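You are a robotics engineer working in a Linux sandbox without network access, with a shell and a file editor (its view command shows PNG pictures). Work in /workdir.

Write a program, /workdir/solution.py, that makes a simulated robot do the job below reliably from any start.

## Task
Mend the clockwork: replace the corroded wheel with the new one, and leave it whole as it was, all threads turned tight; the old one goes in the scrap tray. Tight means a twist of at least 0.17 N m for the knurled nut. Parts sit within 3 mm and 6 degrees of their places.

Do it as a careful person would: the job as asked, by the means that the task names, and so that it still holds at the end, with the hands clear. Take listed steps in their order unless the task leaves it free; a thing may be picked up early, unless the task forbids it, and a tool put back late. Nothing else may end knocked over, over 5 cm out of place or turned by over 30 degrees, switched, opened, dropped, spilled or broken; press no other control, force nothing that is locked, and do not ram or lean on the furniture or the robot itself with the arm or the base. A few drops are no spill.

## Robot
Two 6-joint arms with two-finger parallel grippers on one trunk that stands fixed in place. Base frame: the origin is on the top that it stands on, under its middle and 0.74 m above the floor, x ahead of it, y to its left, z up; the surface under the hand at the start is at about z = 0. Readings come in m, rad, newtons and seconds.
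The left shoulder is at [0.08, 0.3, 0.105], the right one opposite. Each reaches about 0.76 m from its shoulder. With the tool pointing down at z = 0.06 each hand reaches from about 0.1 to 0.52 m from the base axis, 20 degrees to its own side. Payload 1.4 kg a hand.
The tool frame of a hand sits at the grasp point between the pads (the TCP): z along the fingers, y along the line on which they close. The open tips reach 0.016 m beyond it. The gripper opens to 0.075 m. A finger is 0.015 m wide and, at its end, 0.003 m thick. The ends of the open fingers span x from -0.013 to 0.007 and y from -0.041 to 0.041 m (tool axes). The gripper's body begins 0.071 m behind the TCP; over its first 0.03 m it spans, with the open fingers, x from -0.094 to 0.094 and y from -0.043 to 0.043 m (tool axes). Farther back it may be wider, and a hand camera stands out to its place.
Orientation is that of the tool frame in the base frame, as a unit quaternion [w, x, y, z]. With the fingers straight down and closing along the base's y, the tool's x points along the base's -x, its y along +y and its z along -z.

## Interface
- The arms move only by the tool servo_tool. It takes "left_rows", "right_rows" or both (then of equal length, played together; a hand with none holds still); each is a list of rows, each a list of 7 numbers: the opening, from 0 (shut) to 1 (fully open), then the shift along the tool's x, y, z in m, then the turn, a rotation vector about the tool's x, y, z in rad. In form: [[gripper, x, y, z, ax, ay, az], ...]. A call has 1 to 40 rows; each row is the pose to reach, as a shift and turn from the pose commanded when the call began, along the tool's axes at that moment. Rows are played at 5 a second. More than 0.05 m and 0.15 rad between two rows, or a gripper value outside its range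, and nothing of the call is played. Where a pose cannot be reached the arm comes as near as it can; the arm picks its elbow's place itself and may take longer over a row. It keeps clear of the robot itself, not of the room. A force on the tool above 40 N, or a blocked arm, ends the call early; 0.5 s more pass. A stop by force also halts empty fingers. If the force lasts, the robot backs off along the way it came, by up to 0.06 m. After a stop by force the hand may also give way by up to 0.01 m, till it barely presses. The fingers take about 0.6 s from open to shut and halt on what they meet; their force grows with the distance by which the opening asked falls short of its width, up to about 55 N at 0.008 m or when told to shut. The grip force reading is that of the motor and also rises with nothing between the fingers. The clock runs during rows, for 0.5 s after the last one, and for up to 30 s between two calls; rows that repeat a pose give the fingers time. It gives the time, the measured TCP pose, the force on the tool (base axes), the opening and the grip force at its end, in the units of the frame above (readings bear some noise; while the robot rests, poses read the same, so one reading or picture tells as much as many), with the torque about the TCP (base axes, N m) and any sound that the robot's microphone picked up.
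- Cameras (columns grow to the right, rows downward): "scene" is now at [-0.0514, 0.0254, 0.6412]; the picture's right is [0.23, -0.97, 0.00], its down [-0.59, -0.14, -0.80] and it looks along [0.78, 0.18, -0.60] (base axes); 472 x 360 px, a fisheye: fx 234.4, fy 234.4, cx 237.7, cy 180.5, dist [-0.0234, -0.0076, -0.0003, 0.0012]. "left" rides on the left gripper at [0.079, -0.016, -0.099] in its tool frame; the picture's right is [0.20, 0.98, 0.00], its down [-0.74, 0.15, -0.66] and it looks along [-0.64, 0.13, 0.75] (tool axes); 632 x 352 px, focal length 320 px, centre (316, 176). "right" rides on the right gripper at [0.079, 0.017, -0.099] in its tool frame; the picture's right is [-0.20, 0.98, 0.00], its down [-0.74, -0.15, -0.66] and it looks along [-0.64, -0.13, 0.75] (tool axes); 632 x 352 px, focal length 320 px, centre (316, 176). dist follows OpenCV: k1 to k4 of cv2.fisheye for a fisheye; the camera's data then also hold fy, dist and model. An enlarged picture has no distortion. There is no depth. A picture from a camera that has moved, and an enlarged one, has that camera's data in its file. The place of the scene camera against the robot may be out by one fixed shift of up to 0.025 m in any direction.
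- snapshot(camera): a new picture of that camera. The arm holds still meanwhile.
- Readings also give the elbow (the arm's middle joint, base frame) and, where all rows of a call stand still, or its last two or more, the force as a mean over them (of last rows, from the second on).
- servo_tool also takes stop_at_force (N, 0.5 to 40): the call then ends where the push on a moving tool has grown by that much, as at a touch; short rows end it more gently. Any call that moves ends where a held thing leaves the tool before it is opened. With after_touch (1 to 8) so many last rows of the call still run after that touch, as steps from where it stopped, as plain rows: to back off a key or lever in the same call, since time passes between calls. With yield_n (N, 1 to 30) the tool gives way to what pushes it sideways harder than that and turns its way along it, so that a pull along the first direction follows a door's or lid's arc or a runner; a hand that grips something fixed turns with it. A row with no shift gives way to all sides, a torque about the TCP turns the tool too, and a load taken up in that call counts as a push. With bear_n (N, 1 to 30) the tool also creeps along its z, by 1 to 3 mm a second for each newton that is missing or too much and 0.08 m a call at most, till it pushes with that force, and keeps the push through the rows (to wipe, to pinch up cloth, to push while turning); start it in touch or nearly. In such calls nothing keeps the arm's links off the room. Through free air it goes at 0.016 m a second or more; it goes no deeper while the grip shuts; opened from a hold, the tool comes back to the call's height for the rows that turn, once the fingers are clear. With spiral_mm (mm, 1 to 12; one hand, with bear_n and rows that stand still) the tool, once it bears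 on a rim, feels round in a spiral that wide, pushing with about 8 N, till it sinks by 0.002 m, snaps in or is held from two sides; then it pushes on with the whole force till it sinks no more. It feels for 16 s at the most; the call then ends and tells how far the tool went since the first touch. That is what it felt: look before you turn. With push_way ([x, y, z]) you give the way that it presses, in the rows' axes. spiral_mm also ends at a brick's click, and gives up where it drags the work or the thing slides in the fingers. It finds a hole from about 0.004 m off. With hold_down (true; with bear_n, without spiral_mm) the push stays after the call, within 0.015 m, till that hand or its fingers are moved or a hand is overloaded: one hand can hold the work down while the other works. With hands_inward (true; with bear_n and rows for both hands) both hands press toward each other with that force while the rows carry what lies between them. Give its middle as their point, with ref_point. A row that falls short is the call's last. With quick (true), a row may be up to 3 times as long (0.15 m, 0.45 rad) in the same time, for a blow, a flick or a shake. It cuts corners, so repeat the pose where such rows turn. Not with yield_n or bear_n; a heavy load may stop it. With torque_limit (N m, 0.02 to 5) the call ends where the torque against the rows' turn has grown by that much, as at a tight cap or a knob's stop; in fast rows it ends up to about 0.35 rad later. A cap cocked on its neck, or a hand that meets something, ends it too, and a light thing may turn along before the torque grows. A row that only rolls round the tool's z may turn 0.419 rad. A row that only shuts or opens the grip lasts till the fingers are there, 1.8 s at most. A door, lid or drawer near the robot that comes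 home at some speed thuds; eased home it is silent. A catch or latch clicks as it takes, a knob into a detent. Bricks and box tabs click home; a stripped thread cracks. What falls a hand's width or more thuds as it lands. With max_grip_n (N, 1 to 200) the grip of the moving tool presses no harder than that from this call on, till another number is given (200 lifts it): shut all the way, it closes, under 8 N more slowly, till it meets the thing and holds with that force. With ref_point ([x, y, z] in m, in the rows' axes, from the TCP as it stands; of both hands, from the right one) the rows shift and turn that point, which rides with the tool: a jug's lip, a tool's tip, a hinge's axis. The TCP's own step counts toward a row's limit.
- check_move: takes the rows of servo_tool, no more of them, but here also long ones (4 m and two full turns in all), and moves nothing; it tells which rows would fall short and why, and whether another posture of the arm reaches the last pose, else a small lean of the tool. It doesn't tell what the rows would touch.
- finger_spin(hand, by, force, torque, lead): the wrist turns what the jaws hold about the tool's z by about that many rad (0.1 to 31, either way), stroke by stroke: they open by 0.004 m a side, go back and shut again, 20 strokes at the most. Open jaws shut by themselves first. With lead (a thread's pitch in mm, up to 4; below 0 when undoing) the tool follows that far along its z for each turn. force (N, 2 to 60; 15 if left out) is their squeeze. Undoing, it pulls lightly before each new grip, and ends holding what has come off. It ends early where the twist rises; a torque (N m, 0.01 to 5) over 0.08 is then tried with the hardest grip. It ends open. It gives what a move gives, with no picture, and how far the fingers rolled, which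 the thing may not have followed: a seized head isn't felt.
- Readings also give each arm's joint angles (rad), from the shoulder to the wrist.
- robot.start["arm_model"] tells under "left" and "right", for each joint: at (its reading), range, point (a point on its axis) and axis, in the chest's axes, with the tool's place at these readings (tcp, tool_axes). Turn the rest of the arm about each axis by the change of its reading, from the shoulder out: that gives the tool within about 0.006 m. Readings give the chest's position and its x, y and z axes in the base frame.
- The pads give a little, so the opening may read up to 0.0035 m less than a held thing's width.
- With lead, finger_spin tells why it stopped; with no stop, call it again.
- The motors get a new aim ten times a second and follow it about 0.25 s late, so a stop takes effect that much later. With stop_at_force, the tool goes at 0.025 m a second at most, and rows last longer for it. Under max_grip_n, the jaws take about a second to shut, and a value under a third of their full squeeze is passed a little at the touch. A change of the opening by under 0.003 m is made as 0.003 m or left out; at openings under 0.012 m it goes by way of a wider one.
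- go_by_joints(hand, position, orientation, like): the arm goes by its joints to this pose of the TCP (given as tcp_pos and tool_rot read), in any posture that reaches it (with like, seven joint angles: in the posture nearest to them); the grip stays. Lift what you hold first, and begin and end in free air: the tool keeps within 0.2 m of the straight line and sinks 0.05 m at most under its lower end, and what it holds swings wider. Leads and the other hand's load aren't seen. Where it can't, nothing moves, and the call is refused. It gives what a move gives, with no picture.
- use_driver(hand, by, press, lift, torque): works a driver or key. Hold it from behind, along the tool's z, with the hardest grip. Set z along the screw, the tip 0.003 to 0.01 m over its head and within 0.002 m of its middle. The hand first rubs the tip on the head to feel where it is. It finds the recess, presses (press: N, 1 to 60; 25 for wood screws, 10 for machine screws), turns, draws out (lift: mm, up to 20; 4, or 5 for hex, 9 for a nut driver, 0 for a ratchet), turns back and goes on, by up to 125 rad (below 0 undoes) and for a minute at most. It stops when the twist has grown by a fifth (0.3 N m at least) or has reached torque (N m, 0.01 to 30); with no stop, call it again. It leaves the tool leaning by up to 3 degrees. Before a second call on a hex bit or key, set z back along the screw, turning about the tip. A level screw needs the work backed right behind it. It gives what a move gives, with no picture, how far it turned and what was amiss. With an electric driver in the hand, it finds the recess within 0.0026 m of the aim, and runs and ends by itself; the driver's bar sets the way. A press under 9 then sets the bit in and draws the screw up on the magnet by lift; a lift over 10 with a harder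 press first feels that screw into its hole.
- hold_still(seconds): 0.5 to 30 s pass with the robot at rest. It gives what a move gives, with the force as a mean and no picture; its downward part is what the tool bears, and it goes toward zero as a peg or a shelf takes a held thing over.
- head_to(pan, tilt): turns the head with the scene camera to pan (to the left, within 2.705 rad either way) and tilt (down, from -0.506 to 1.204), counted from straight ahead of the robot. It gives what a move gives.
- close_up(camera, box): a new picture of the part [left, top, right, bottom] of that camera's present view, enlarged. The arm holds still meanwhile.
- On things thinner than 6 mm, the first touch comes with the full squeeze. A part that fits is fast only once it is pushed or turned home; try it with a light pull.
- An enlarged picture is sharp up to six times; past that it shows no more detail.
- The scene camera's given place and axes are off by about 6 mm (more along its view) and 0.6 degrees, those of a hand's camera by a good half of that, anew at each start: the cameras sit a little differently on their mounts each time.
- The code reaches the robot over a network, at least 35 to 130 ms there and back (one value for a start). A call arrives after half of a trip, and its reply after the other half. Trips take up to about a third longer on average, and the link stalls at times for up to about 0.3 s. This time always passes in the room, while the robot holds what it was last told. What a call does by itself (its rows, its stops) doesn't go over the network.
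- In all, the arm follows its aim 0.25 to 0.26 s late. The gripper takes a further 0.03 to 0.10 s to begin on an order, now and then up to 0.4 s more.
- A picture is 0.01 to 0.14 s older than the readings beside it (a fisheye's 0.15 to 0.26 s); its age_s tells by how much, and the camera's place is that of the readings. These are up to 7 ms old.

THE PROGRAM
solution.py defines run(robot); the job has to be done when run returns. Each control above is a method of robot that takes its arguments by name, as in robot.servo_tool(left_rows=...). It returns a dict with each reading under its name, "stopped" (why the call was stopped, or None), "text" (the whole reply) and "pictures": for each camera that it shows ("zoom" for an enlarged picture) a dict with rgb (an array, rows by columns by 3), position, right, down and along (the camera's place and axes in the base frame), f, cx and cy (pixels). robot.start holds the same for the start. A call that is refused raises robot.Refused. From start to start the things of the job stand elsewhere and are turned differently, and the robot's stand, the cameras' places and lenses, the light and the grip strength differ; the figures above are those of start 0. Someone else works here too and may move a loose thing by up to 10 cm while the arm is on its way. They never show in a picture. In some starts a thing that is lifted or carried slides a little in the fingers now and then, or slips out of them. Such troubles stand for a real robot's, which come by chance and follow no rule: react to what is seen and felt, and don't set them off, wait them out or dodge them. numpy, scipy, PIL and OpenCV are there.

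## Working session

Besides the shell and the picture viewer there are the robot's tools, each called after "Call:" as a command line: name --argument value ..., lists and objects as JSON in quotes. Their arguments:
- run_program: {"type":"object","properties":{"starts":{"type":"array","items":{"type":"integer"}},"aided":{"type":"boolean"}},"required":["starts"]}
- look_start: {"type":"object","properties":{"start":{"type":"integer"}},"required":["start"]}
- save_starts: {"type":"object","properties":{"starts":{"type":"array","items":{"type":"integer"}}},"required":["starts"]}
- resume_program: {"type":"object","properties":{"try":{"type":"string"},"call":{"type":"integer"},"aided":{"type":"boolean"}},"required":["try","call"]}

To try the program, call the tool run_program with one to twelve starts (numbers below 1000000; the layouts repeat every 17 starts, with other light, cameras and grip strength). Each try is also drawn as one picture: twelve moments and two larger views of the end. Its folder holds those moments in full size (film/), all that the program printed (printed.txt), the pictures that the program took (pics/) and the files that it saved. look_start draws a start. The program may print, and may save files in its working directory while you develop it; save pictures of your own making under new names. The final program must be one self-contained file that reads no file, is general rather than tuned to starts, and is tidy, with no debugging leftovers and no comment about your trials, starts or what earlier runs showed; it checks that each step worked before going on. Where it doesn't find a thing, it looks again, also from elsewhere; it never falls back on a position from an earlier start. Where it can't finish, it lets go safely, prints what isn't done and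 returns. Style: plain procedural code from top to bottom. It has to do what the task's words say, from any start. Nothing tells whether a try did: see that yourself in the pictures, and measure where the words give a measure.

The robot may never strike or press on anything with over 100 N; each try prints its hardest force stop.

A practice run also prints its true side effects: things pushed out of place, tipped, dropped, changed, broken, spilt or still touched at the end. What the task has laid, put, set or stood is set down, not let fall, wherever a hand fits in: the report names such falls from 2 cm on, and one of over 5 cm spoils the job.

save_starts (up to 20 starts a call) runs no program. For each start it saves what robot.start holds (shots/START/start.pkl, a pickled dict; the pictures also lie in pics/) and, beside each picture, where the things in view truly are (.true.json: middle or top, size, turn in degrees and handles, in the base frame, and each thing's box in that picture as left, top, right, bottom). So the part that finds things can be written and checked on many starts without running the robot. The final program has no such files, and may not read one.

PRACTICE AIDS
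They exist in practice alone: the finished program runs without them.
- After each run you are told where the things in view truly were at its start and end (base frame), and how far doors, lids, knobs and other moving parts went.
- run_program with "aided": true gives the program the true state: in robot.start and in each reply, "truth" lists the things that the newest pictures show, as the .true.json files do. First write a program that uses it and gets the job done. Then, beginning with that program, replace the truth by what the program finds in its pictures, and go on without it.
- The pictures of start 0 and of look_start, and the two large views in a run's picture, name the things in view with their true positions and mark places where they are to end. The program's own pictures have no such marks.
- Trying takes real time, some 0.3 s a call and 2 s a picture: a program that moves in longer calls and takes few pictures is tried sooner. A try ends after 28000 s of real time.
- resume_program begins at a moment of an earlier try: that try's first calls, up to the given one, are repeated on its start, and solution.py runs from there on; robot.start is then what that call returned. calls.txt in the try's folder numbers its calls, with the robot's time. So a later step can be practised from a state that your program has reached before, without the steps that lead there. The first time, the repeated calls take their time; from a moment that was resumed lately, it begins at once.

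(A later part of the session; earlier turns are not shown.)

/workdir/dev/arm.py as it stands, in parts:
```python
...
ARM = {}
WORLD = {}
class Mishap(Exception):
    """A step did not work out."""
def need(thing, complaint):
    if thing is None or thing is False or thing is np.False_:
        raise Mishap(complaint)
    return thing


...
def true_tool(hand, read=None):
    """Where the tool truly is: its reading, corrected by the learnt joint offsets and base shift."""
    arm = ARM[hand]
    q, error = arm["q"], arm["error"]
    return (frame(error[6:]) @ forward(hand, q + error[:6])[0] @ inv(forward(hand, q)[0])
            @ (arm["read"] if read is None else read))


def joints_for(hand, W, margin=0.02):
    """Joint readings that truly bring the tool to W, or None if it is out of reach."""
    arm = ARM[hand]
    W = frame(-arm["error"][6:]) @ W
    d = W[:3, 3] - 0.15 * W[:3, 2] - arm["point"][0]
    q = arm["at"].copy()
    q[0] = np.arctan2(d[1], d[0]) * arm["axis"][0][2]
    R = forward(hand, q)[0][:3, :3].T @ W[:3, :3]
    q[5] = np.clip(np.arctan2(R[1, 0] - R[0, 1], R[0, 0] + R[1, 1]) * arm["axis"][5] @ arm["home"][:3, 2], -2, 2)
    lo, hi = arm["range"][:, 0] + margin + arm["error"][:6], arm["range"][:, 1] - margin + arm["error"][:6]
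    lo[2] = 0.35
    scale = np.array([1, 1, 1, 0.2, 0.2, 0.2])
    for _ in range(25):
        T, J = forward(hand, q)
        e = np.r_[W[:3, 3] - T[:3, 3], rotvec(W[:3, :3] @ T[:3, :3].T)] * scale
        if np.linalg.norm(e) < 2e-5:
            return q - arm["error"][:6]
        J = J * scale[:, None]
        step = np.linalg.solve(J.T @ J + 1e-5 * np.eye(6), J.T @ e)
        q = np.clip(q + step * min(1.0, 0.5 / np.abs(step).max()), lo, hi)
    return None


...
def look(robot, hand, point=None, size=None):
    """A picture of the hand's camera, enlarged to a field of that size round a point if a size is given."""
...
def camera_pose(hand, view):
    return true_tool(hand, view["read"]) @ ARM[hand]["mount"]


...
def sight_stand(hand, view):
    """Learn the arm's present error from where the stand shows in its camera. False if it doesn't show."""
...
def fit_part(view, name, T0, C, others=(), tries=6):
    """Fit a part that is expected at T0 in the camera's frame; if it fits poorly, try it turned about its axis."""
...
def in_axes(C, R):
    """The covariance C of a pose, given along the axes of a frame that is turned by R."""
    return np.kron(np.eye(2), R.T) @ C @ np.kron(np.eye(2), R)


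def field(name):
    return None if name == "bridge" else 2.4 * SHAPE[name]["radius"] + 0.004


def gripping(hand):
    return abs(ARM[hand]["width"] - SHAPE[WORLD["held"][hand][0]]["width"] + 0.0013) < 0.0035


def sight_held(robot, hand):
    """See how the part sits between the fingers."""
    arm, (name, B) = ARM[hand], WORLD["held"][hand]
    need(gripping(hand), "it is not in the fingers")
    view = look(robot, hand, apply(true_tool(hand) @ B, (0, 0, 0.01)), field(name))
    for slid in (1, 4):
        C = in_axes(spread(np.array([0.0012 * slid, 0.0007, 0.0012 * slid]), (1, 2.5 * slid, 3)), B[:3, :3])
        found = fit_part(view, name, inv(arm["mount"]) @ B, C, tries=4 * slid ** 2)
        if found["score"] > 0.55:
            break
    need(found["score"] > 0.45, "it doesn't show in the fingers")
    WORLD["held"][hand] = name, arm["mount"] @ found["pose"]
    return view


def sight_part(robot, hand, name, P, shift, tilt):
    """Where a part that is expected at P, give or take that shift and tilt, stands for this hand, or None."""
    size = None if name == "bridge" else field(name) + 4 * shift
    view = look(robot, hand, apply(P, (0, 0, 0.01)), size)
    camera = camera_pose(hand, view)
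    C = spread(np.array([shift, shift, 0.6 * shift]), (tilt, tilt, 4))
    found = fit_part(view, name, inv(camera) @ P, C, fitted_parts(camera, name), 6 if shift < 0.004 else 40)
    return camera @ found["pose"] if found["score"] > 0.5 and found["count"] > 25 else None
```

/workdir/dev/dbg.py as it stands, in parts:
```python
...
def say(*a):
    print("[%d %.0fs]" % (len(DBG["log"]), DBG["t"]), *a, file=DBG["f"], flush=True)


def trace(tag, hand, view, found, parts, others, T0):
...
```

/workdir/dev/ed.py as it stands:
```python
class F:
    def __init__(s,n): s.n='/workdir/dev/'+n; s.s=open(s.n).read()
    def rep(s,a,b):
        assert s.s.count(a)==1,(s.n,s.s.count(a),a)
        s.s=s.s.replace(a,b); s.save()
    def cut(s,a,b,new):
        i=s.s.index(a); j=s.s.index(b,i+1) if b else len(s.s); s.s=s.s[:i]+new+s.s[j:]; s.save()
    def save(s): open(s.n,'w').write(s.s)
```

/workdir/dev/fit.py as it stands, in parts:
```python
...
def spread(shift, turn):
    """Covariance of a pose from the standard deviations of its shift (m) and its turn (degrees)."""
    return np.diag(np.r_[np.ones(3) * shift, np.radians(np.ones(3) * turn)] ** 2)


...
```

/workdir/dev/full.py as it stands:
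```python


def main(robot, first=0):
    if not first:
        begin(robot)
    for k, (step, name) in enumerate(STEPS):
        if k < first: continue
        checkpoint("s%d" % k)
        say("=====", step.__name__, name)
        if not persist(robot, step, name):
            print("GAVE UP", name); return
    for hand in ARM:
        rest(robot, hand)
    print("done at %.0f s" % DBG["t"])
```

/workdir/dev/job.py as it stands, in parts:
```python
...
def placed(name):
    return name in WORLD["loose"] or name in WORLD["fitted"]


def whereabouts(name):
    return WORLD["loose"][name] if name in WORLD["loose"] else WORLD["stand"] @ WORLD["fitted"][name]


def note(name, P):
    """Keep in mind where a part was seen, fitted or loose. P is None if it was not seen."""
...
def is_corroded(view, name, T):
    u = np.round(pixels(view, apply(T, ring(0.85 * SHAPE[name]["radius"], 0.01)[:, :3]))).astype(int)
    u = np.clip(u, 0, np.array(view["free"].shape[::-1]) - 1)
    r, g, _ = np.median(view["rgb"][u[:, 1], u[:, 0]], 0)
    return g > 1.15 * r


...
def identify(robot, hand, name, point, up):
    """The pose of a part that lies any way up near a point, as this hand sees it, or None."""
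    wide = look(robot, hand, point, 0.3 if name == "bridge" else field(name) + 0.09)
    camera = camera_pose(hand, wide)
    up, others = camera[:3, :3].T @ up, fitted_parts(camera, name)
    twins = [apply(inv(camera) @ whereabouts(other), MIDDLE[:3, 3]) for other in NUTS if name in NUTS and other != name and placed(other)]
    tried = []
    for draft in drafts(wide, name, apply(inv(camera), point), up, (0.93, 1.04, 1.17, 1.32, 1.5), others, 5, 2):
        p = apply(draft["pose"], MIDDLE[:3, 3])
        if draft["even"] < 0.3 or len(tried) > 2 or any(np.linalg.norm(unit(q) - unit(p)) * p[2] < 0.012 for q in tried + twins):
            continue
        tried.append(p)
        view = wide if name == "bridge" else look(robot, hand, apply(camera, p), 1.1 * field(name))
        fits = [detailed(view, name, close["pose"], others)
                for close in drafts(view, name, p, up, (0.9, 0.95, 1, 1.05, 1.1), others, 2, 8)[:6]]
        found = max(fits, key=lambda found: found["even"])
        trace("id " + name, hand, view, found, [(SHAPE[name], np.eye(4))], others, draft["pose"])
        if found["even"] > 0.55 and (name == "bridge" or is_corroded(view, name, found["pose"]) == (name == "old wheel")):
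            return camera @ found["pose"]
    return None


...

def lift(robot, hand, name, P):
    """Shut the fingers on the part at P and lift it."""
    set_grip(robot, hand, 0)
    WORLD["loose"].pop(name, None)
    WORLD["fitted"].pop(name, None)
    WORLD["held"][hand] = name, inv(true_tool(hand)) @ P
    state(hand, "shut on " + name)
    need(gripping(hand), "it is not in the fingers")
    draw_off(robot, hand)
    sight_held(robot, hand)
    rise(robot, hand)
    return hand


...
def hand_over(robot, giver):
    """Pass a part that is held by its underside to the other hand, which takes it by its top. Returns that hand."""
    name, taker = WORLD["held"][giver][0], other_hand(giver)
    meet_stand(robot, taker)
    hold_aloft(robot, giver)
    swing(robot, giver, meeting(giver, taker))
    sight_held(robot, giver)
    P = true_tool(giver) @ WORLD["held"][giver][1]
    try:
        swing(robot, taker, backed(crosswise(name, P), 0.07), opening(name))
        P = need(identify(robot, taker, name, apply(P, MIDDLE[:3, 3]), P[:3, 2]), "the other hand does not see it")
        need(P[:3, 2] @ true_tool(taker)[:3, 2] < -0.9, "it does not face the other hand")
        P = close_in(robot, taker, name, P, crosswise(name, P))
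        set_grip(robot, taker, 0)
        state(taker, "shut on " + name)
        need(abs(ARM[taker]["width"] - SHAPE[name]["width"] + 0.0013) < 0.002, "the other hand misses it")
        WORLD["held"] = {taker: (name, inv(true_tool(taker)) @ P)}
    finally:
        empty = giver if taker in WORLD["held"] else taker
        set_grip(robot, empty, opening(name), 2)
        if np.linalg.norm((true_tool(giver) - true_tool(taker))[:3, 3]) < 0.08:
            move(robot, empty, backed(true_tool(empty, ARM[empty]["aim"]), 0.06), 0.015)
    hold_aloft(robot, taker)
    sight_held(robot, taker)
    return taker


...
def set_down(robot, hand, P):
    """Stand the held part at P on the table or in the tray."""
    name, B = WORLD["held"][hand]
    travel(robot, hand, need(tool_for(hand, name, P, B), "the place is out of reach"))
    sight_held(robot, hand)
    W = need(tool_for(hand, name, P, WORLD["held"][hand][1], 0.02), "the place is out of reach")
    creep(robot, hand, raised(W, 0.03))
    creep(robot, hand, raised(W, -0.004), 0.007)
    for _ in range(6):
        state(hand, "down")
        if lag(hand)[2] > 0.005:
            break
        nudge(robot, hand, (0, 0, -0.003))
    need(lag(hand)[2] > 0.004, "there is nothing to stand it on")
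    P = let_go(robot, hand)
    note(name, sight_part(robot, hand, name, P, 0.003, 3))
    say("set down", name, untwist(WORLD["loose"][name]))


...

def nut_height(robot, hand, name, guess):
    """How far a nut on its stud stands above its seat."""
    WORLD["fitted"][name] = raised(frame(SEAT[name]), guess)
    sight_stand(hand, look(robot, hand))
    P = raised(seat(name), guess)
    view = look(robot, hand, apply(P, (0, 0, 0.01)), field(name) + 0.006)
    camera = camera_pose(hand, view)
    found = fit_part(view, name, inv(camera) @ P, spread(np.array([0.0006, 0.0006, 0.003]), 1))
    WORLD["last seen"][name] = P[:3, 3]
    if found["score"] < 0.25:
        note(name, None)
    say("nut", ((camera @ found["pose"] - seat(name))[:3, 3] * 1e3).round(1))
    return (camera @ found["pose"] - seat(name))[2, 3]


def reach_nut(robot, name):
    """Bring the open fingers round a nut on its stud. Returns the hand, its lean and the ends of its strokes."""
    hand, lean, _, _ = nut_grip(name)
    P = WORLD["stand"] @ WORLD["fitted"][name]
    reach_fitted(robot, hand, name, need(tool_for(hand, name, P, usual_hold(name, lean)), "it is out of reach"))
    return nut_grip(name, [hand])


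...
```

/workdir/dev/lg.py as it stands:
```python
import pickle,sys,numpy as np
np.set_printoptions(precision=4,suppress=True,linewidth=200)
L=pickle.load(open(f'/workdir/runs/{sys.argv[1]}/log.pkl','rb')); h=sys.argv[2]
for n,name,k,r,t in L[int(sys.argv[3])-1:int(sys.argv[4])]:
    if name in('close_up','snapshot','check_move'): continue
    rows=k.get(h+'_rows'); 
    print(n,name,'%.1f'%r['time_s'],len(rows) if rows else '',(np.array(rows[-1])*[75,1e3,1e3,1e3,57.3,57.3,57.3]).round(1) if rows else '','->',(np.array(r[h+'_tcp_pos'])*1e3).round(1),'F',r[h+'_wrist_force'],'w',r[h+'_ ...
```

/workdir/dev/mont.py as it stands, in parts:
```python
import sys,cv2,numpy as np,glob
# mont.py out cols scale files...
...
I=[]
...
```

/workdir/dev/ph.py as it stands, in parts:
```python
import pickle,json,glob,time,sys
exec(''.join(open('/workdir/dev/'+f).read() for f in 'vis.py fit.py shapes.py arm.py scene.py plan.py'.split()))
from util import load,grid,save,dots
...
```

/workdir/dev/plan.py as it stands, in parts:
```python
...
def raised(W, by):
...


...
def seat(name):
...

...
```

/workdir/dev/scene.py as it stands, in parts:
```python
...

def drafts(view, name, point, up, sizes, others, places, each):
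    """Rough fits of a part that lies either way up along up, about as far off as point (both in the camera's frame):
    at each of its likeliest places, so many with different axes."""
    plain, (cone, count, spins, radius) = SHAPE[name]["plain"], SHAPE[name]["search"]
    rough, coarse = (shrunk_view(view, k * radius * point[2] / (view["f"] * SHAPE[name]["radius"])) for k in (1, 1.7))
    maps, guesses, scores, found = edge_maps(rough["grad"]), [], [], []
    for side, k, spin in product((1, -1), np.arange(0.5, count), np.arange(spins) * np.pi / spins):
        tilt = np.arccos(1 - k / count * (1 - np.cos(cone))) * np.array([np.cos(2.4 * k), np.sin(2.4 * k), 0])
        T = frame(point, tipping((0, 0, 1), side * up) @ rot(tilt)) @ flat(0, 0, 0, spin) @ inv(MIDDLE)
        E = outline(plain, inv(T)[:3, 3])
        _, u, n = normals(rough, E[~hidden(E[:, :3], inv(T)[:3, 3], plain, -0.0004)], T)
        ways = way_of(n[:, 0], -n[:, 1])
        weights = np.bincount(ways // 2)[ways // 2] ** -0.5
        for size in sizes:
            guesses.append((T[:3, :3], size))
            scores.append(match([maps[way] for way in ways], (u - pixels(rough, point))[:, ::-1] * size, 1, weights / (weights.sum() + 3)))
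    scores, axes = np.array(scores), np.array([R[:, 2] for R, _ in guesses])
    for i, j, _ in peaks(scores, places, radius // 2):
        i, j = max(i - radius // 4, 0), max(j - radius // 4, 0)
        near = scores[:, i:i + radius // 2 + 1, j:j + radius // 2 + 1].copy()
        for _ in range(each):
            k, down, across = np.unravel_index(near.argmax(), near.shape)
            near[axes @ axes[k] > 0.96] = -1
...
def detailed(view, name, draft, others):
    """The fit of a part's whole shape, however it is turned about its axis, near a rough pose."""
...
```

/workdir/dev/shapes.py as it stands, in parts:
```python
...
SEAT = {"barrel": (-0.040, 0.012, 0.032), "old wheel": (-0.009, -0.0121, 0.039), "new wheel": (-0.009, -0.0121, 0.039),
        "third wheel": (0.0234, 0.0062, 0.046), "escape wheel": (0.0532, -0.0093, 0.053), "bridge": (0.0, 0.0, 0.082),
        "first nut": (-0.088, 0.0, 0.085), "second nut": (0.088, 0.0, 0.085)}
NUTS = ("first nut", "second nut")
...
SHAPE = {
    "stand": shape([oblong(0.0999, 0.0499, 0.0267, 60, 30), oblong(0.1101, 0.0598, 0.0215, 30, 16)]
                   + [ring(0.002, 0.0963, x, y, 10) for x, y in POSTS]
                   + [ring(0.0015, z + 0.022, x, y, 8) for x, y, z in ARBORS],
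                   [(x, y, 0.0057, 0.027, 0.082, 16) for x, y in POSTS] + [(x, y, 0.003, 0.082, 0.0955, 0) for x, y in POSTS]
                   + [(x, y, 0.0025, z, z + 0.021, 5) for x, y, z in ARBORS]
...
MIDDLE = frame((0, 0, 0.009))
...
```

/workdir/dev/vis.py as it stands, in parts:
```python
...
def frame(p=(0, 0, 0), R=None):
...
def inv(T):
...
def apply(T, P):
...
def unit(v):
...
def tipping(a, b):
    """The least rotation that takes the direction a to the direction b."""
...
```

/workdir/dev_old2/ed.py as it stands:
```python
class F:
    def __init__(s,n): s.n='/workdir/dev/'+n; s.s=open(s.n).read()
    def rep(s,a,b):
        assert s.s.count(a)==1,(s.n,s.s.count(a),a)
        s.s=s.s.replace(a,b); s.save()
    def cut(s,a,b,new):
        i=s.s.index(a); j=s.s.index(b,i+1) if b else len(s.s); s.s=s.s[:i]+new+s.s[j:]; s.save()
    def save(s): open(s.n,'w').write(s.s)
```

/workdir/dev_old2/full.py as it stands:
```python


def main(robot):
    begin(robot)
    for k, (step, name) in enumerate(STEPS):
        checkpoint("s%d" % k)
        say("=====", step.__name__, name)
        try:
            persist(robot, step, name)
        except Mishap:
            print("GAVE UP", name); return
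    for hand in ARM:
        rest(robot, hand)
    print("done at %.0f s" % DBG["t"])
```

View /workdir/pics/m.png

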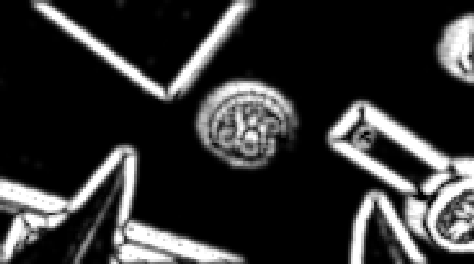

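```bash
cd /workdir/dev; export OMP_NUM_THREADS=1 OPENBLAS_NUM_THREADS=1; python3 - <<'E'
from ed import F
F('scene.py').rep('''def drafts(view''','''def faces(name, T):
    """Whether a flat part at T shows its face to the camera. Seen edge on, any straight edge would pass for it."""
    return name in NUTS or abs(T[:3, 2] @ unit(T[:3, 3])) > 0.3


def drafts(view''')
F('scene.py').rep('''        for size in sizes:
            guesses''','''        for size in sizes if faces(name, T) else ():
            guesses''')
F('job.py').cut('        if draft["even"] < 0.3','    return None','''        if draft["even"] < 0.2 or len(tried) > 2 or any(np.linalg.norm(unit(q) - unit(p)) * p[2] < 0.012 for q in tried + twins):
            continue
        tried.append(p)
        view = wide if name == "bridge" else look(robot, hand, apply(camera, p), 1.1 * field(name))
        fits = [detailed(view, name, close["pose"], others)
                for close in drafts(view, name, p, up, (0.9, 0.95, 1, 1.05, 1.1), others, 2, 8)[:6]]
        fits.append(detailed(view, name, max(fits, key=lambda found: found["even"])["pose"], others))
        found = max(fits, key=lambda found: found["even"] * faces(name, found["pose"]))
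        trace("id %.2f " % found["even"] + name, hand, view, found, [(SHAPE[name], np.eye(4))], others, draft["pose"])
        if (found["even"] > (0.52 if "wheel" in name else 0.45) and faces(name, found["pose"])
                and (name == "bridge" or is_corroded(view, name, found["pose"]) == (name == "old wheel"))):
            return camera @ found["pose"]
''')
F('job.py').rep('''def lift(robot, hand, name, P):''','''def squeezed(hand, name, P):
    """The pose in the tool's frame of a part that stood at P, once the fingers have pushed it to their middle."""
    B = inv(true_tool(hand)) @ P
    pads = np.array([0, 0, SHAPE[name]["pads"][int(B[2, 2] > 0)]])
    return frame(apply(B, pads) * (1, 0, 1), tipping(B[:3, 2], unit(B[:3, 2] * (1, 0, 1))) @ B[:3, :3]) @ frame(-pads)


def lift(robot, hand, name, P):''')
F('job.py').rep('WORLD["held"][hand] = name, inv(true_tool(hand)) @ P','WORLD["held"][hand] = name, squeezed(hand, name, P)')
F('job.py').rep('(name, inv(true_tool(taker)) @ P)','(name, squeezed(taker, name, P))')
F('arm.py').cut('def sight_held','def sight_part','''def sight_held(robot, hand, needed=True):
    """See how the part sits between the fingers."""
    arm, (name, B) = ARM[hand], WORLD["held"][hand]
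    need(gripping(hand), "it is not in the fingers")
    view = look(robot, hand, apply(true_tool(hand) @ B, (0, 0, 0.01)), field(name))
    for slid in (1, 2.5, 5):
        C = in_axes(spread(np.array([0.0012 * slid, 0.0007 * slid ** 0.5, 0.0012 * slid]), (1, 2.5 * slid, 3)), B[:3, :3])
        found = fit_part(view, name, inv(arm["mount"]) @ B, C, tries=int(4 * slid ** 2))
        if found["score"] > 0.55:
            break
    if found["score"] > (0.36 if name in NUTS else 0.45):
        WORLD["held"][hand] = name, arm["mount"] @ found["pose"]
    else:
        need(not needed, "it doesn't show in the fingers")
    return view


''')
F('job.py').rep('''"the place is out of reach"))
    sight_held(robot, hand)''','''"the place is out of reach"))
    sight_held(robot, hand, False)''')
F('job.py').cut('def nut_height','def reach_nut','''def nut_height(robot, hand, name, guess):
    """How far a nut on or over its stud stands above its seat."""
    WORLD["fitted"][name] = raised(frame(SEAT[name]), guess)
    sight_stand(hand, look(robot, hand))
    P = raised(seat(name), guess)
    view = look(robot, hand, apply(P, (0, 0, 0.01)), field(name) + 0.006)
    camera = camera_pose(hand, view)
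    for aside, tries in ((0.0006, 6), (0.002, 30)):
        found = fit_part(view, name, inv(camera) @ P, spread(np.array([aside, aside, 0.003]), 1000 * aside + 0.4), tries=tries)
        if found["score"] > 0.5:
            break
    WORLD["last seen"][name] = P[:3, 3]
    if found["score"] < 0.3:
        note(name, None)
    say("nut", ((camera @ found["pose"] - seat(name))[:3, 3] * 1e3).round(1))
    return (camera @ found["pose"] - seat(name))[2, 3]


''')
E
python3 t_one.py; grep -h " nut  s " ../runs/023_*/trace.txt | grep -v " id " | awk '{for(i=1;i<=NF;i++) if($i=="s") print $(i+1)}' | sort | awk '{b=int($1*20)/20; c[b]++} END{for(k in c) print k,c[k]}' | sort -n | xargs;  grep -h -E " (wheel|bridge)  s " ../runs/023_*/trace.txt | grep -v " id " | awk '{for(i=1;i<=NF;i++) if($i=="s") print $(i+1)}' | sort | awk '{b=int($1*20)/20; c[b]++} END{for(k in c) print k,c[k]}' | sort -n | xargs; grep -h -E " stand (left|right) s " ../runs/023_*/trace.txt | awk '{for(i=1;i<=NF;i++) if($i=="s") print $(i+1)}' | sort | awk '{b=int($1*20)/20; c[b]++} END{for(k in c) print k,c[k]}' | sort -n | xargs
```

```text
023_start51/pics/314_zoom.png grain 0.0070
  0.76 0.64 [620. 286.] z 0.259 tilt 165
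  0.69 0.51 [628. 291.] z 0.237 tilt 170
  0.46 0.38 [612. 282.] z 0.244 tilt 45
  0.39 0.35 [500. 308.] z 0.259 tilt 122
  0.57 0.34 [612. 279.] z 0.274 tilt 21
  0.42 0.34 [330. 167.] z 0.248 tilt 11
  0.37 0.29 [327. 156.] z 0.218 tilt 21
  0.36 0.26 [329. 158.] z 0.260 tilt 120
  0.39 0.22 [493. 307.] z 0.272 tilt 55
  0.33 0.18 [331. 167.] z 0.205 tilt 117
0.1 11 0.15 2 0.2 9 0.25 3 0.6 2 0.65 14 0.7 36 0.75 71 0.8 79 0.85 41 0.9 10
0 3 0.05 1 0.2 1 0.25 3 0.3 2 0.35 1 0.4 2 0.5 2 0.55 4 0.6 17 0.65 49 0.7 76 0.75 94 0.8 120 0.85 81 0.9 36 0.95 1
0.45 1 0.5 6 0.55 74 0.6 117 0.65 144 0.7 122 0.75 40 0.8 16
```

```bash
cd /workdir/dev; export OMP_NUM_THREADS=1 OPENBLAS_NUM_THREADS=1; python3 - <<'E'
from ed import F
F('job.py').cut('    twins = [','    for draft in','''    known = [apply(inv(camera) @ whereabouts(other), MIDDLE[:3, 3]) for other in {*WORLD["loose"], *NUTS} - {name} if placed(other)]
    tried = []
''')
F('job.py').rep('< 0.012 for q in tried + twins','< 0.013 for q in tried + known')
F('job.py').rep('1.32, 1.5), others, 5, 2)','1.32, 1.5), others, 6, 2)')
E
cat > inj.py <<'E'


_play = play
INJ = {"left": 3, "done": set(), "rng": None, "p": 0.09}


def play(robot, hand, poses, grips=None, **options):
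    if INJ["rng"] is None and WORLD.get("stand") is not None:
        INJ["rng"] = np.random.default_rng(int(abs(WORLD["stand"][1, 3]) * 1e7))
    name = WORLD["held"].get(hand, (None,))[0]
    if name and INJ["left"] and name not in INJ["done"] and len(poses) >= 3 and grips is None and INJ["rng"].random() < INJ["p"] * (2 if options.get("quick") else 0.5):
        k = int(INJ["rng"].integers(1, len(poses)))
        INJ["left"] -= 1; INJ["done"].add(name)
        g = (SHAPE[name]["width"] + 0.008) / 0.075
        _play(robot, hand, poses[:k] + [poses[k]] * 3 + [poses[k]] * 2, [0.0] * k + [g] * 3 + [0.0] * 2, **options)
        print("INJECTED drop of", name, "at", true_tool(hand)[:3, 3].round(3)); say("INJECTED", name, true_tool(hand)[:3, 3])
        raise Mishap("the arm was stopped")
    return _play(robot, hand, poses, grips, **options)
E
cat inj.py full.py > e15.py; ./mk e15.py
```

```text
(no output)
```

Call:
run_program --starts '[59,60,61,62,63,64,65,66,67]'

```text
start 59: the program ran to its end; ended at 767 s after 671 calls; force stops 0; side effects: none; picture: runs/024_start59/film.png
truly, at the start (base frame, m): movement stand middle [0.251, -0.053, 0.048], turned -8.0 degrees; spring barrel middle [0.212, -0.036, 0.043], turned -8.0 degrees; new wheel middle [0.302, -0.279, 0.013], turned 131.0 degrees; dial bridge middle [0.251, -0.053, 0.09], turned -8.0 degrees; knurled nut middle [0.163, -0.041, 0.091], turned -8.0 degrees; knurled nut middle [0.338, -0.065, 0.091], turned -8.0 degrees; corroded wheel middle [0.24, -0.064, 0.052], turned -8.0 degrees; movement scrap top [0.445, 0.18, 0.004], turned -90.0 degrees; dinner candle middle [0.45, 0.35, 0.038], turned -90.0 degrees; short candle cup middle [0.34, 0.365, 0.018], turned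 -90.0 degrees; dinner candle middle [0.45, 0.41, 0.038], turned -90.0 degrees; candle holder block middle [0.45, 0.41, 0.011], turned -90.0 degrees; scrap tray middle [0.445, 0.18, 0.011], turned -90.0 degrees; peg board middle [0.33, -0.375, 0.012], turned -90.0 degrees; short candle cup middle [0.34, 0.44, 0.018], turned -90.0 degrees; dinner candle middle [0.45, 0.47, 0.038], turned -90.0 degrees
truly, at the end (base frame, m): movement stand middle [0.251, -0.053, 0.048], turned -8.0 degrees; spring barrel middle [0.213, -0.035, 0.043], turned -8.0 degrees; third wheel middle [0.275, -0.05, 0.059], turned -108.0 degrees; escape wheel middle [0.302, -0.069, 0.066], turned 106.0 degrees; new wheel middle [0.24, -0.063, 0.052], turned 91.0 degrees; dial bridge middle [0.251, -0.053, 0.09], turned -8.0 degrees; knurled nut middle [0.163, -0.041, 0.091], turned -176.0 degrees; knurled nut middle [0.338, -0.065, 0.091], turned -128.0 degrees; corroded wheel middle [0.449, 0.18, 0.017], turned 43.0 degrees; movement scrap top [0.445, 0.18, 0.004], turned -90.0 degrees; drip pan middle [0.24, 0.443, 0.005], turned -90.0 degrees; drip pan middle [0.24, 0.525, 0.005], turned -90.0 degrees; eye hood middle [0.249, -0.61, 0.031], turned 0.0 degrees; drip pan middle [0.24, 0.361, 0.005], turned -90.0 degrees; tall candle cup middle [0.34, 0.515, 0.023], turned -90.0 degrees; short candle cup middle [0.34, 0.44, 0.018], turned -90.0 degrees
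INJECTED drop of escape wheel at [ 0.301 -0.061  0.104]
escape wheel: the arm was stopped
INJECTED drop of new wheel at [ 0.241 -0.059  0.07 ]
new wheel: the arm was stopped
INJECTED drop of third wheel at [ 0.274 -0.042  0.14 ]
third wheel: the arm was stopped
done at 767 s

start 60: the program ran to its end; ended at 796 s after 671 calls; force stops 0; side effects: none; picture: runs/024_start60/film.png
truly, at the start (base frame, m): movement stand middle [0.286, 0.308, 0.048], turned -94.0 degrees; spring barrel middle [0.301, 0.347, 0.043], turned -94.0 degrees; escape wheel middle [0.274, 0.256, 0.066], turned -94.0 degrees; new wheel middle [0.258, -0.007, 0.014], turned 112.0 degrees; dial bridge middle [0.286, 0.308, 0.09], turned -94.0 degrees; knurled nut middle [0.28, 0.221, 0.091], turned -94.0 degrees; corroded wheel middle [0.275, 0.318, 0.052], turned -94.0 degrees; movement scrap top [0.445, 0.53, 0.004], turned -90.0 degrees; lens board middle [0.35, -0.26, 0.037], turned 0.0 degrees; card carrier middle [0.44, -0.26, 0.029], turned 0.0 degrees; eye hood middle [0.249, -0.26, 0.031], turned 0.0 degrees; dividing fin middle [0.24, -0.4, 0.03], turned -90.0 degrees; leaflet middle [0.61, 0.164, 0.133], turned -90.0 degrees; scrap tray middle [0.445, 0.53, 0.011], turned -90.0 degrees; slide rail middle [0.48, -0.545, 0.011], turned -90.0 degrees; peg board middle [0.222, 0.037, 0.012], turned -55.0 degrees
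truly, at the end (base frame, m): movement stand middle [0.287, 0.308, 0.048], turned -94.0 degrees; spring barrel middle [0.301, 0.347, 0.043], turned -94.0 degrees; third wheel middle [0.292, 0.284, 0.059], turned -95.0 degrees; escape wheel middle [0.274, 0.256, 0.066], turned -123.0 degrees; new wheel middle [0.275, 0.318, 0.052], turned 169.0 degrees; dial bridge middle [0.287, 0.308, 0.09], turned -94.0 degrees; knurled nut middle [0.292, 0.396, 0.091], turned 11.0 degrees; knurled nut middle [0.281, 0.22, 0.091], turned 141.0 degrees; corroded wheel middle [0.448, 0.535, 0.017], turned -14.0 degrees; movement scrap top [0.445, 0.53, 0.004], turned -90.0 degrees; dividing fin middle [0.24, -0.4, 0.03], turned -90.0 degrees; eye hood middle [0.249, -0.26, 0.031], turned 0.0 degrees; lens board middle [0.35, -0.26, 0.037], turned 0.0 degrees; scrap tray middle [0.445, 0.53, 0.011], turned -90.0 degrees; slide rail middle [0.48, -0.545, 0.011], turned -90.0 degrees; card carrier middle [0.44, -0.26, 0.029], turned 0.0 degrees
INJECTED drop of first nut at [0.3   0.431 0.143]
first nut: the arm was stopped
INJECTED drop of escape wheel at [0.263 0.424 0.141]
escape wheel: the arm was stopped
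bridge: it is not where it was
bridge: it found no way there; nothing moved
INJECTED drop of second nut at [0.359 0.141 0.108]
second nut: the arm was stopped
done at 796 s

start 61: the program ran to its end; ended at 834 s after 680 calls; force stops 0; side effects: none; picture: runs/024_start61/film.png
truly, at the start (base frame, m): movement stand middle [0.265, 0.042, 0.048], turned -51.0 degrees; spring barrel middle [0.249, 0.081, 0.043], turned -51.0 degrees; escape wheel middle [0.291, -0.005, 0.066], turned -51.0 degrees; new wheel middle [0.243, -0.364, 0.013], turned 160.0 degrees; dial bridge middle [0.265, 0.042, 0.09], turned -51.0 degrees; knurled nut middle [0.209, 0.11, 0.091], turned -51.0 degrees; knurled nut middle [0.32, -0.026, 0.091], turned -51.0 degrees; corroded wheel middle [0.25, 0.041, 0.052], turned -51.0 degrees; movement scrap top [0.445, 0.28, 0.004], turned -90.0 degrees; scrap tray middle [0.445, 0.28, 0.011], turned -90.0 degrees; peg board middle [0.33, -0.275, 0.012], turned -90.0 degrees; dinner candle middle [0.45, 0.45, 0.038], turned -90.0 degrees; short candle cup middle [0.34, 0.465, 0.018], turned -90.0 degrees; dinner candle middle [0.45, 0.51, 0.038], turned -90.0 degrees; lens board middle [0.35, -0.51, 0.037], turned 0.0 degrees; card carrier middle [0.44, -0.51, 0.029], turned 0.0 degrees
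truly, at the end (base frame, m): movement stand middle [0.265, 0.042, 0.048], turned -51.0 degrees; spring barrel middle [0.249, 0.081, 0.043], turned -51.0 degrees; third wheel middle [0.285, 0.028, 0.059], turned -103.0 degrees; escape wheel middle [0.292, -0.005, 0.066], turned -23.0 degrees; new wheel middle [0.25, 0.041, 0.052], turned -106.0 degrees; dial bridge middle [0.265, 0.042, 0.09], turned -51.0 degrees; knurled nut middle [0.21, 0.11, 0.091], turned 169.0 degrees; knurled nut middle [0.321, -0.026, 0.091], turned 109.0 degrees; corroded wheel middle [0.447, 0.28, 0.017], turned -3.0 degrees; movement scrap top [0.445, 0.28, 0.004], turned -90.0 degrees; eye hood middle [0.249, -0.51, 0.031], turned 0.0 degrees; drip pan middle [0.24, 0.461, 0.005], turned -90.0 degrees; drip pan middle [0.24, 0.543, 0.005], turned -90.0 degrees; dividing fin middle [0.24, -0.65, 0.03], turned -90.0 degrees; short candle cup middle [0.34, 0.465, 0.018], turned -90.0 degrees; lens board middle [0.35, -0.51, 0.037], turned 0.0 degrees
INJECTED drop of third wheel at [0.365 0.143 0.05 ]
third wheel: the arm was stopped
INJECTED drop of escape wheel at [ 0.336 -0.187  0.049]
escape wheel: the arm was stopped
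done at 834 s

start 62: the program ran to its end; ended at 920 s after 853 calls; force stops 0; side effects: none; picture: runs/024_start62/film.png
truly, at the start (base frame, m): movement stand middle [0.263, 0.078, 0.048], turned -147.0 degrees; third wheel middle [0.247, 0.06, 0.059], turned -147.0 degrees; escape wheel middle [0.213, 0.057, 0.066], turned -147.0 degrees; new wheel middle [0.134, -0.148, 0.013], turned -175.0 degrees; dial bridge middle [0.263, 0.078, 0.09], turned -147.0 degrees; knurled nut middle [0.337, 0.125, 0.091], turned -147.0 degrees; knurled nut middle [0.189, 0.031, 0.091], turned -147.0 degrees; corroded wheel middle [0.264, 0.093, 0.052], turned -147.0 degrees; movement scrap top [0.341, 0.293, 0.004], turned -7.0 degrees; lens board middle [0.35, -0.36, 0.037], turned 0.0 degrees; scrap tray middle [0.341, 0.293, 0.011], turned -7.0 degrees; card carrier middle [0.44, -0.36, 0.029], turned 0.0 degrees; eye hood middle [0.249, -0.36, 0.031], turned 0.0 degrees; leaflet middle [0.556, 0.155, 0.133], turned -86.0 degrees; peg board middle [0.277, -0.135, 0.012], turned -114.0 degrees; dinner candle middle [0.45, 0.6, 0.038], turned -90.0 degrees
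truly, at the end (base frame, m): movement stand middle [0.263, 0.077, 0.048], turned -147.0 degrees; spring barrel middle [0.303, 0.088, 0.043], turned -148.0 degrees; third wheel middle [0.247, 0.059, 0.059], turned -129.0 degrees; escape wheel middle [0.213, 0.056, 0.066], turned -164.0 degrees; new wheel middle [0.264, 0.092, 0.052], turned -152.0 degrees; dial bridge middle [0.263, 0.076, 0.09], turned -147.0 degrees; knurled nut middle [0.337, 0.125, 0.091], turned -156.0 degrees; knurled nut middle [0.189, 0.03, 0.091], turned -140.0 degrees; corroded wheel middle [0.344, 0.295, 0.017], turned -11.0 degrees; movement scrap top [0.341, 0.293, 0.004], turned -7.0 degrees; dividing fin middle [0.24, -0.5, 0.03], turned -90.0 degrees; eye hood middle [0.249, -0.36, 0.031], turned 0.0 degrees; short candle cup middle [0.34, 0.615, 0.018], turned -90.0 degrees; lens board middle [0.35, -0.36, 0.037], turned 0.0 degrees; scrap tray middle [0.341, 0.293, 0.011], turned -7.0 degrees; dinner candle middle [0.45, 0.6, 0.038], turned -90.0 degrees
INJECTED drop of first nut at [0.29  0.153 0.14 ]
first nut: the arm was stopped
INJECTED drop of old wheel at [0.275 0.128 0.147]
old wheel: the arm was stopped
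old wheel: the arm fell short
first nut: something is in the way
INJECTED drop of second nut at [0.154 0.131 0.138]
second nut: the arm was stopped
done at 920 s

start 63: the program ran to its end; ended at 601 s after 375 calls; force stops 0; side effects: movement third is still touched; picture: runs/024_start63/film.png
truly, at the start (base frame, m): movement stand middle [0.278, -0.018, 0.048], turned -81.0 degrees; spring barrel middle [0.284, 0.024, 0.043], turned -81.0 degrees; third wheel middle [0.287, -0.04, 0.059], turned -81.0 degrees; escape wheel middle [0.276, -0.072, 0.066], turned -81.0 degrees; new wheel middle [0.372, -0.224, 0.014], turned -46.0 degrees; dial bridge middle [0.278, -0.017, 0.09], turned -81.0 degrees; knurled nut middle [0.265, 0.07, 0.091], turned -81.0 degrees; knurled nut middle [0.291, -0.105, 0.091], turned -81.0 degrees; corroded wheel middle [0.264, -0.01, 0.052], turned -81.0 degrees; movement scrap top [0.445, 0.28, 0.004], turned -90.0 degrees; scrap tray middle [0.445, 0.28, 0.011], turned -90.0 degrees; peg board middle [0.343, -0.286, 0.012], turned -86.0 degrees; dinner candle middle [0.45, 0.45, 0.038], turned -90.0 degrees; short candle cup middle [0.34, 0.465, 0.018], turned -90.0 degrees; dinner candle middle [0.45, 0.51, 0.038], turned -90.0 degrees; lens board middle [0.35, -0.51, 0.037], turned 0.0 degrees
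truly, at the end (base frame, m): movement stand middle [0.278, -0.018, 0.048], turned -81.0 degrees; spring barrel middle [0.284, 0.024, 0.043], turned -81.0 degrees; third wheel middle [0.21, -0.002, 0.219], turned 1.0 degrees; escape wheel middle [0.234, -0.191, 0.013], turned -127.0 degrees; new wheel middle [0.265, -0.01, 0.052], turned -7.0 degrees; dial bridge middle [0.147, -0.124, 0.008], turned -85.0 degrees; knurled nut middle [0.259, 0.15, 0.007], turned -42.0 degrees; corroded wheel middle [0.445, 0.28, 0.017], turned -34.0 degrees; movement scrap top [0.445, 0.28, 0.004], turned -90.0 degrees; scrap tray middle [0.445, 0.28, 0.011], turned -90.0 degrees; peg board middle [0.343, -0.286, 0.012], turned -86.0 degrees; leaflet middle [0.588, -0.095, 0.133], turned -84.0 degrees
INJECTED drop of third wheel at [ 0.309 -0.405  0.139]
third wheel: the arm was stopped
third wheel: it does not face the other hand
third wheel: it does not face the other hand
third wheel: it does not face the other hand
third wheel: it does not face the other hand
third wheel: it does not face the other hand
third wheel: it does not face the other hand
third wheel: it does not face the other hand
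third wheel: it does not face the other hand
third wheel: it does not face the other hand
third wheel: it does not face the other hand
third wheel: it does not face the other hand
GAVE UP third wheel

start 64: the program ran to its end; ended at 910 s after 745 calls; force stops 0; side effects: none; picture: runs/024_start64/film.png
truly, at the start (base frame, m): movement stand middle [0.414, 0.149, 0.048], turned -88.0 degrees; spring barrel middle [0.425, 0.189, 0.043], turned -88.0 degrees; third wheel middle [0.421, 0.126, 0.059], turned -88.0 degrees; escape wheel middle [0.406, 0.095, 0.066], turned -88.0 degrees; new wheel middle [0.225, 0.278, 0.013], turned -77.0 degrees; dial bridge middle [0.414, 0.149, 0.09], turned -88.0 degrees; knurled nut middle [0.411, 0.237, 0.091], turned -88.0 degrees; knurled nut middle [0.416, 0.061, 0.091], turned -88.0 degrees; corroded wheel middle [0.401, 0.158, 0.052], turned -88.0 degrees; movement scrap top [0.445, 0.53, 0.004], turned -90.0 degrees; lens board middle [0.35, -0.26, 0.037], turned 0.0 degrees; card carrier middle [0.44, -0.26, 0.029], turned 0.0 degrees; eye hood middle [0.249, -0.26, 0.031], turned 0.0 degrees; dividing fin middle [0.24, -0.4, 0.03], turned -90.0 degrees; leaflet middle [0.639, 0.34, 0.133], turned -90.0 degrees; scrap tray middle [0.445, 0.53, 0.011], turned -90.0 degrees
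truly, at the end (base frame, m): movement stand middle [0.414, 0.149, 0.048], turned -88.0 degrees; spring barrel middle [0.425, 0.189, 0.043], turned -88.0 degrees; third wheel middle [0.421, 0.126, 0.059], turned -55.0 degrees; escape wheel middle [0.407, 0.096, 0.066], turned -12.0 degrees; new wheel middle [0.402, 0.158, 0.052], turned -103.0 degrees; dial bridge middle [0.415, 0.149, 0.09], turned -89.0 degrees; knurled nut middle [0.412, 0.237, 0.091], turned 131.0 degrees; knurled nut middle [0.417, 0.061, 0.091], turned 125.0 degrees; corroded wheel middle [0.447, 0.535, 0.017], turned -83.0 degrees; movement scrap top [0.445, 0.53, 0.004], turned -90.0 degrees; dividing fin middle [0.24, -0.4, 0.03], turned -90.0 degrees; eye hood middle [0.249, -0.26, 0.031], turned 0.0 degrees; lens board middle [0.35, -0.26, 0.037], turned 0.0 degrees; scrap tray middle [0.445, 0.53, 0.011], turned -90.0 degrees; slide rail middle [0.48, -0.545, 0.011], turned -90.0 degrees; card carrier middle [0.44, -0.26, 0.029], turned 0.0 degrees
INJECTED drop of second nut at [0.361 0.069 0.138]
second nut: the arm was stopped
second nut: it is not where it was
INJECTED drop of bridge at [0.276 0.14  0.146]
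bridge: the arm was stopped
INJECTED drop of old wheel at [0.468 0.301 0.144]
old wheel: the arm was stopped
old wheel: it is not where it was
old wheel: it is not where it was
done at 910 s

start 65: the program ran to its end; ended at 428 s after 292 calls; force stops 0; side effects: none; picture: runs/024_start65/film.png
truly, at the start (base frame, m): movement stand middle [0.358, 0.195, 0.048], turned -62.0 degrees; spring barrel middle [0.35, 0.236, 0.043], turned -62.0 degrees; third wheel middle [0.374, 0.177, 0.059], turned -62.0 degrees; escape wheel middle [0.374, 0.144, 0.066], turned -62.0 degrees; new wheel middle [0.153, 0.037, 0.013], turned -31.0 degrees; dial bridge middle [0.358, 0.195, 0.09], turned -62.0 degrees; knurled nut middle [0.317, 0.273, 0.091], turned -62.0 degrees; knurled nut middle [0.399, 0.117, 0.091], turned -62.0 degrees; corroded wheel middle [0.343, 0.197, 0.052], turned -62.0 degrees; movement scrap top [0.395, 0.43, 0.004], turned -90.0 degrees; card carrier middle [0.39, -0.36, 0.029], turned 0.0 degrees; lens board middle [0.3, -0.36, 0.037], turned 0.0 degrees; scrap tray middle [0.395, 0.43, 0.011], turned -90.0 degrees; eye hood middle [0.199, -0.36, 0.031], turned 0.0 degrees; peg board middle [0.28, -0.125, 0.012], turned -90.0 degrees; leaflet middle [0.596, 0.112, 0.133], turned -90.0 degrees
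truly, at the end (base frame, m): movement stand middle [0.358, 0.195, 0.048], turned -62.0 degrees; spring barrel middle [0.35, 0.236, 0.043], turned -62.0 degrees; third wheel middle [0.374, 0.177, 0.059], turned -57.0 degrees; escape wheel middle [0.374, 0.143, 0.066], turned -25.0 degrees; new wheel middle [0.153, 0.037, 0.013], turned -31.0 degrees; dial bridge middle [0.392, 0.239, 0.055], turned -26.0 degrees; knurled nut middle [0.288, 0.356, 0.007], turned -170.0 degrees; knurled nut middle [0.288, 0.082, 0.007], turned -81.0 degrees; corroded wheel middle [0.343, 0.198, 0.052], turned -62.0 degrees; movement scrap top [0.395, 0.43, 0.004], turned -90.0 degrees; dividing fin middle [0.19, -0.5, 0.03], turned -90.0 degrees; eye hood middle [0.199, -0.36, 0.031], turned 0.0 degrees; leaflet middle [0.596, 0.112, 0.133], turned -90.0 degrees; lens board middle [0.3, -0.36, 0.037], turned 0.0 degrees; scrap tray middle [0.395, 0.43, 0.011], turned -90.0 degrees; card carrier middle [0.39, -0.36, 0.029], turned 0.0 degrees
INJECTED drop of second nut at [0.367 0.094 0.136]
second nut: the arm was stopped
second nut: something is in the way
second nut: it is not where it was
bridge: the stand is not where it was
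bridge: the stand is not where it was
bridge: the stand is not where it was
bridge: the stand is not where it was
bridge: the stand is not where it was
bridge: the stand is not where it was
bridge: the stand is not where it was
bridge: the stand is not where it was
bridge: the stand is not where it was
bridge: the stand is not where it was
bridge: the stand is not where it was
bridge: the stand is not where it was
GAVE UP bridge

start 66: the program ran to its end; ended at 1561 s after 800 calls; force stops 0; side effects: none; picture: runs/024_start66/film.png
truly, at the start (base frame, m): movement stand middle [0.203, 0.06, 0.048], turned -21.0 degrees; spring barrel middle [0.17, 0.085, 0.043], turned -21.0 degrees; escape wheel middle [0.249, 0.033, 0.066], turned -21.0 degrees; new wheel middle [0.191, -0.094, 0.013], turned 62.0 degrees; dial bridge middle [0.203, 0.06, 0.09], turned -21.0 degrees; knurled nut middle [0.12, 0.091, 0.091], turned -21.0 degrees; knurled nut middle [0.285, 0.029, 0.091], turned -21.0 degrees; corroded wheel middle [0.19, 0.052, 0.052], turned -21.0 degrees; movement scrap top [0.445, 0.28, 0.004], turned -90.0 degrees; scrap tray middle [0.445, 0.28, 0.011], turned -90.0 degrees; peg board middle [0.323, -0.191, 0.012], turned -98.0 degrees; dinner candle middle [0.45, 0.45, 0.038], turned -90.0 degrees; short candle cup middle [0.34, 0.465, 0.018], turned -90.0 degrees; dinner candle middle [0.45, 0.51, 0.038], turned -90.0 degrees; lens board middle [0.35, -0.51, 0.037], turned 0.0 degrees; card carrier middle [0.44, -0.51, 0.029], turned 0.0 degrees
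truly, at the end (base frame, m): movement stand middle [0.203, 0.06, 0.048], turned -21.0 degrees; spring barrel middle [0.17, 0.085, 0.043], turned -18.0 degrees; third wheel middle [0.227, 0.057, 0.059], turned -21.0 degrees; escape wheel middle [0.249, 0.033, 0.066], turned -21.0 degrees; new wheel middle [0.191, -0.094, 0.013], turned 62.0 degrees; dial bridge middle [0.203, 0.06, 0.09], turned -21.0 degrees; knurled nut middle [0.109, 0.215, 0.013], turned 58.0 degrees; knurled nut middle [0.285, 0.029, 0.091], turned -21.0 degrees; corroded wheel middle [0.19, 0.052, 0.052], turned -21.0 degrees; movement scrap top [0.445, 0.28, 0.004], turned -90.0 degrees; lens board middle [0.35, -0.51, 0.037], turned 0.0 degrees; eye hood middle [0.249, -0.51, 0.031], turned 0.0 degrees; card carrier middle [0.44, -0.51, 0.029], turned 0.0 degrees; drip pan middle [0.24, 0.461, 0.005], turned -90.0 degrees; drip pan middle [0.24, 0.543, 0.005], turned -90.0 degrees; dividing fin middle [0.24, -0.65, 0.03], turned -90.0 degrees
INJECTED drop of first nut at [0.155 0.109 0.143]
first nut: the arm was stopped
first nut: it is nowhere to be seen
first nut: it is nowhere to be seen
first nut: it is nowhere to be seen
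first nut: it is nowhere to be seen
first nut: it is nowhere to be seen
first nut: it is nowhere to be seen
first nut: it is nowhere to be seen
first nut: it is nowhere to be seen
first nut: it is nowhere to be seen
first nut: it is nowhere to be seen
first nut: it is nowhere to be seen
GAVE UP first nut

start 67: the program ran to its end; ended at 616 s after 324 calls; force stops 0; side effects: movement third is still touched; picture: runs/024_start67/film.png
truly, at the start (base frame, m): movement stand middle [0.21, 0.01, 0.048], turned -84.0 degrees; spring barrel middle [0.218, 0.051, 0.043], turned -84.0 degrees; third wheel middle [0.219, -0.012, 0.059], turned -84.0 degrees; escape wheel middle [0.207, -0.044, 0.066], turned -84.0 degrees; new wheel middle [0.222, -0.31, 0.025], turned -105.0 degrees; dial bridge middle [0.21, 0.01, 0.09], turned -84.0 degrees; knurled nut middle [0.201, 0.098, 0.091], turned -84.0 degrees; knurled nut middle [0.219, -0.077, 0.091], turned -84.0 degrees; corroded wheel middle [0.197, 0.018, 0.052], turned -84.0 degrees; movement scrap top [0.445, 0.28, 0.004], turned -90.0 degrees; scrap tray middle [0.445, 0.28, 0.011], turned -90.0 degrees; dinner candle middle [0.45, 0.45, 0.038], turned -90.0 degrees; peg board middle [0.254, -0.302, 0.012], turned -60.0 degrees; short candle cup middle [0.34, 0.465, 0.018], turned -90.0 degrees; dinner candle middle [0.45, 0.51, 0.038], turned -90.0 degrees; lens board middle [0.35, -0.51, 0.037], turned 0.0 degrees
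truly, at the end (base frame, m): movement stand middle [0.21, 0.01, 0.048], turned -84.0 degrees; spring barrel middle [0.218, 0.051, 0.043], turned -84.0 degrees; third wheel middle [0.215, -0.005, 0.217], turned 2.0 degrees; dial bridge middle [0.363, 0.141, 0.008], turned 107.0 degrees; knurled nut middle [0.277, 0.189, 0.007], turned -176.0 degrees; corroded wheel middle [0.197, 0.018, 0.052], turned -84.0 degrees; peg board middle [0.254, -0.302, 0.012], turned -60.0 degrees; scrap tray middle [0.445, 0.28, 0.011], turned -90.0 degrees; leaflet middle [0.578, -0.057, 0.133], turned -87.0 degrees; short candle cup middle [0.34, 0.465, 0.018], turned -90.0 degrees
INJECTED drop of bridge at [ 0.373 -0.099  0.053]
bridge: the arm was stopped
INJECTED drop of third wheel at [ 0.335 -0.013  0.06 ]
third wheel: the arm was stopped
third wheel: it does not face the other hand
third wheel: it does not face the other hand
third wheel: it does not face the other hand
third wheel: it does not face the other hand
third wheel: it does not face the other hand
third wheel: it does not face the other hand
third wheel: it does not face the other hand
third wheel: it does not face the other hand
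third wheel: it does not face the other hand
third wheel: it does not face the other hand
third wheel: it does not face the other hand
GAVE UP third wheel
```

```bash
cd /workdir/runs; for s in 63 67; do grep -B7 -m1 "does not face" 024_start$s/trace.txt | cut -c1-200; echo; done; a=$(grep -B3 -m1 "does not face" 024_start63/trace.txt | grep -o " v[0-9]* " | xargs); b=$(grep -B3 -m1 "does not face" 024_start67/trace.txt | grep -o " v[0-9]* " | xargs); python3 ../dev/mont.py m 3 0.65 $(for v in $a; do echo 024_start63/$v.jpg; done) $(for v in $b; do echo 024_start67/$v.jpg; done)
```

```text
[276 350s] v082 third wheel  s 0.79 n 222 d [-0.1  0.1  0.3] [-0.1  0.4  0.2]
[278 352s] v083 third wheel  s 0.75 n 205 d [-0.4  0.1  0.1] [ 0.1 -0.1 -0.2]
[280 353s] v084 third wheel  s 0.72 n 180 d [-0.5 -0.2 -0.3] [ 0.   0.1 -0. ]
[284 356s] shut on third wheel right stand-frame [380.5 -32.9  26.3] lag [-1.5  0.   0.6] tilt [-0.3 -0.2] q6 -0.24 F [0.4 0.7 0.2] M [0.01 0.04 0.  ] w 0.0126
[286 358s] v085 third wheel  s 0.75 n 166 d [-0.2  0.3 -0. ] [0.1 0.3 0.1]
[290 364s] v086 third wheel  s 0.67 n 166 d [-0.  0. -0.] [-0.1 -0.1  0.3]
[293 368s] v087 id 0.78 third wheel left s 0.81 n 223 d [0.2 0.8 1.2] [-0.6 -1.3 43. ]
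[294 376s] MISHAP third wheel it does not face the other hand

[228 365s] v062 third wheel  s 0.77 n 223 d [-0.8  0.6 -1.2] [ 0.1  0.2 -0.1]
[230 366s] v063 third wheel  s 0.76 n 204 d [-1.  -0.3  0. ] [ 0.  -0.  -0.1]
[232 367s] v064 third wheel  s 0.73 n 185 d [-0.5 -0.1  0.3] [-0.   0.1 -0.1]
[234 369s] shut on third wheel right stand-frame [ 32.2 118.6  29.1] lag [0.  0.2 2. ] tilt [-0.1 -0.3] q6 0.30 F [-3.2 -3.6 -0.6] M [ 0.03  0.01 -0.01] w 0.0128
[236 371s] v065 third wheel  s 0.73 n 158 d [-0.1  0.4 -0.6] [ 0.1 -0.2 -0.5]
[240 377s] v066 third wheel  s 0.70 n 156 d [-0. -0. -0.] [-0.1  0.   0. ]
[243 381s] v067 id 0.76 third wheel left s 0.79 n 223 d [0.2 1.6 3.1] [-0.4 -1.8 59.7]
[244 388s] MISHAP third wheel it does not face the other hand

(458, 1233, 3)
```

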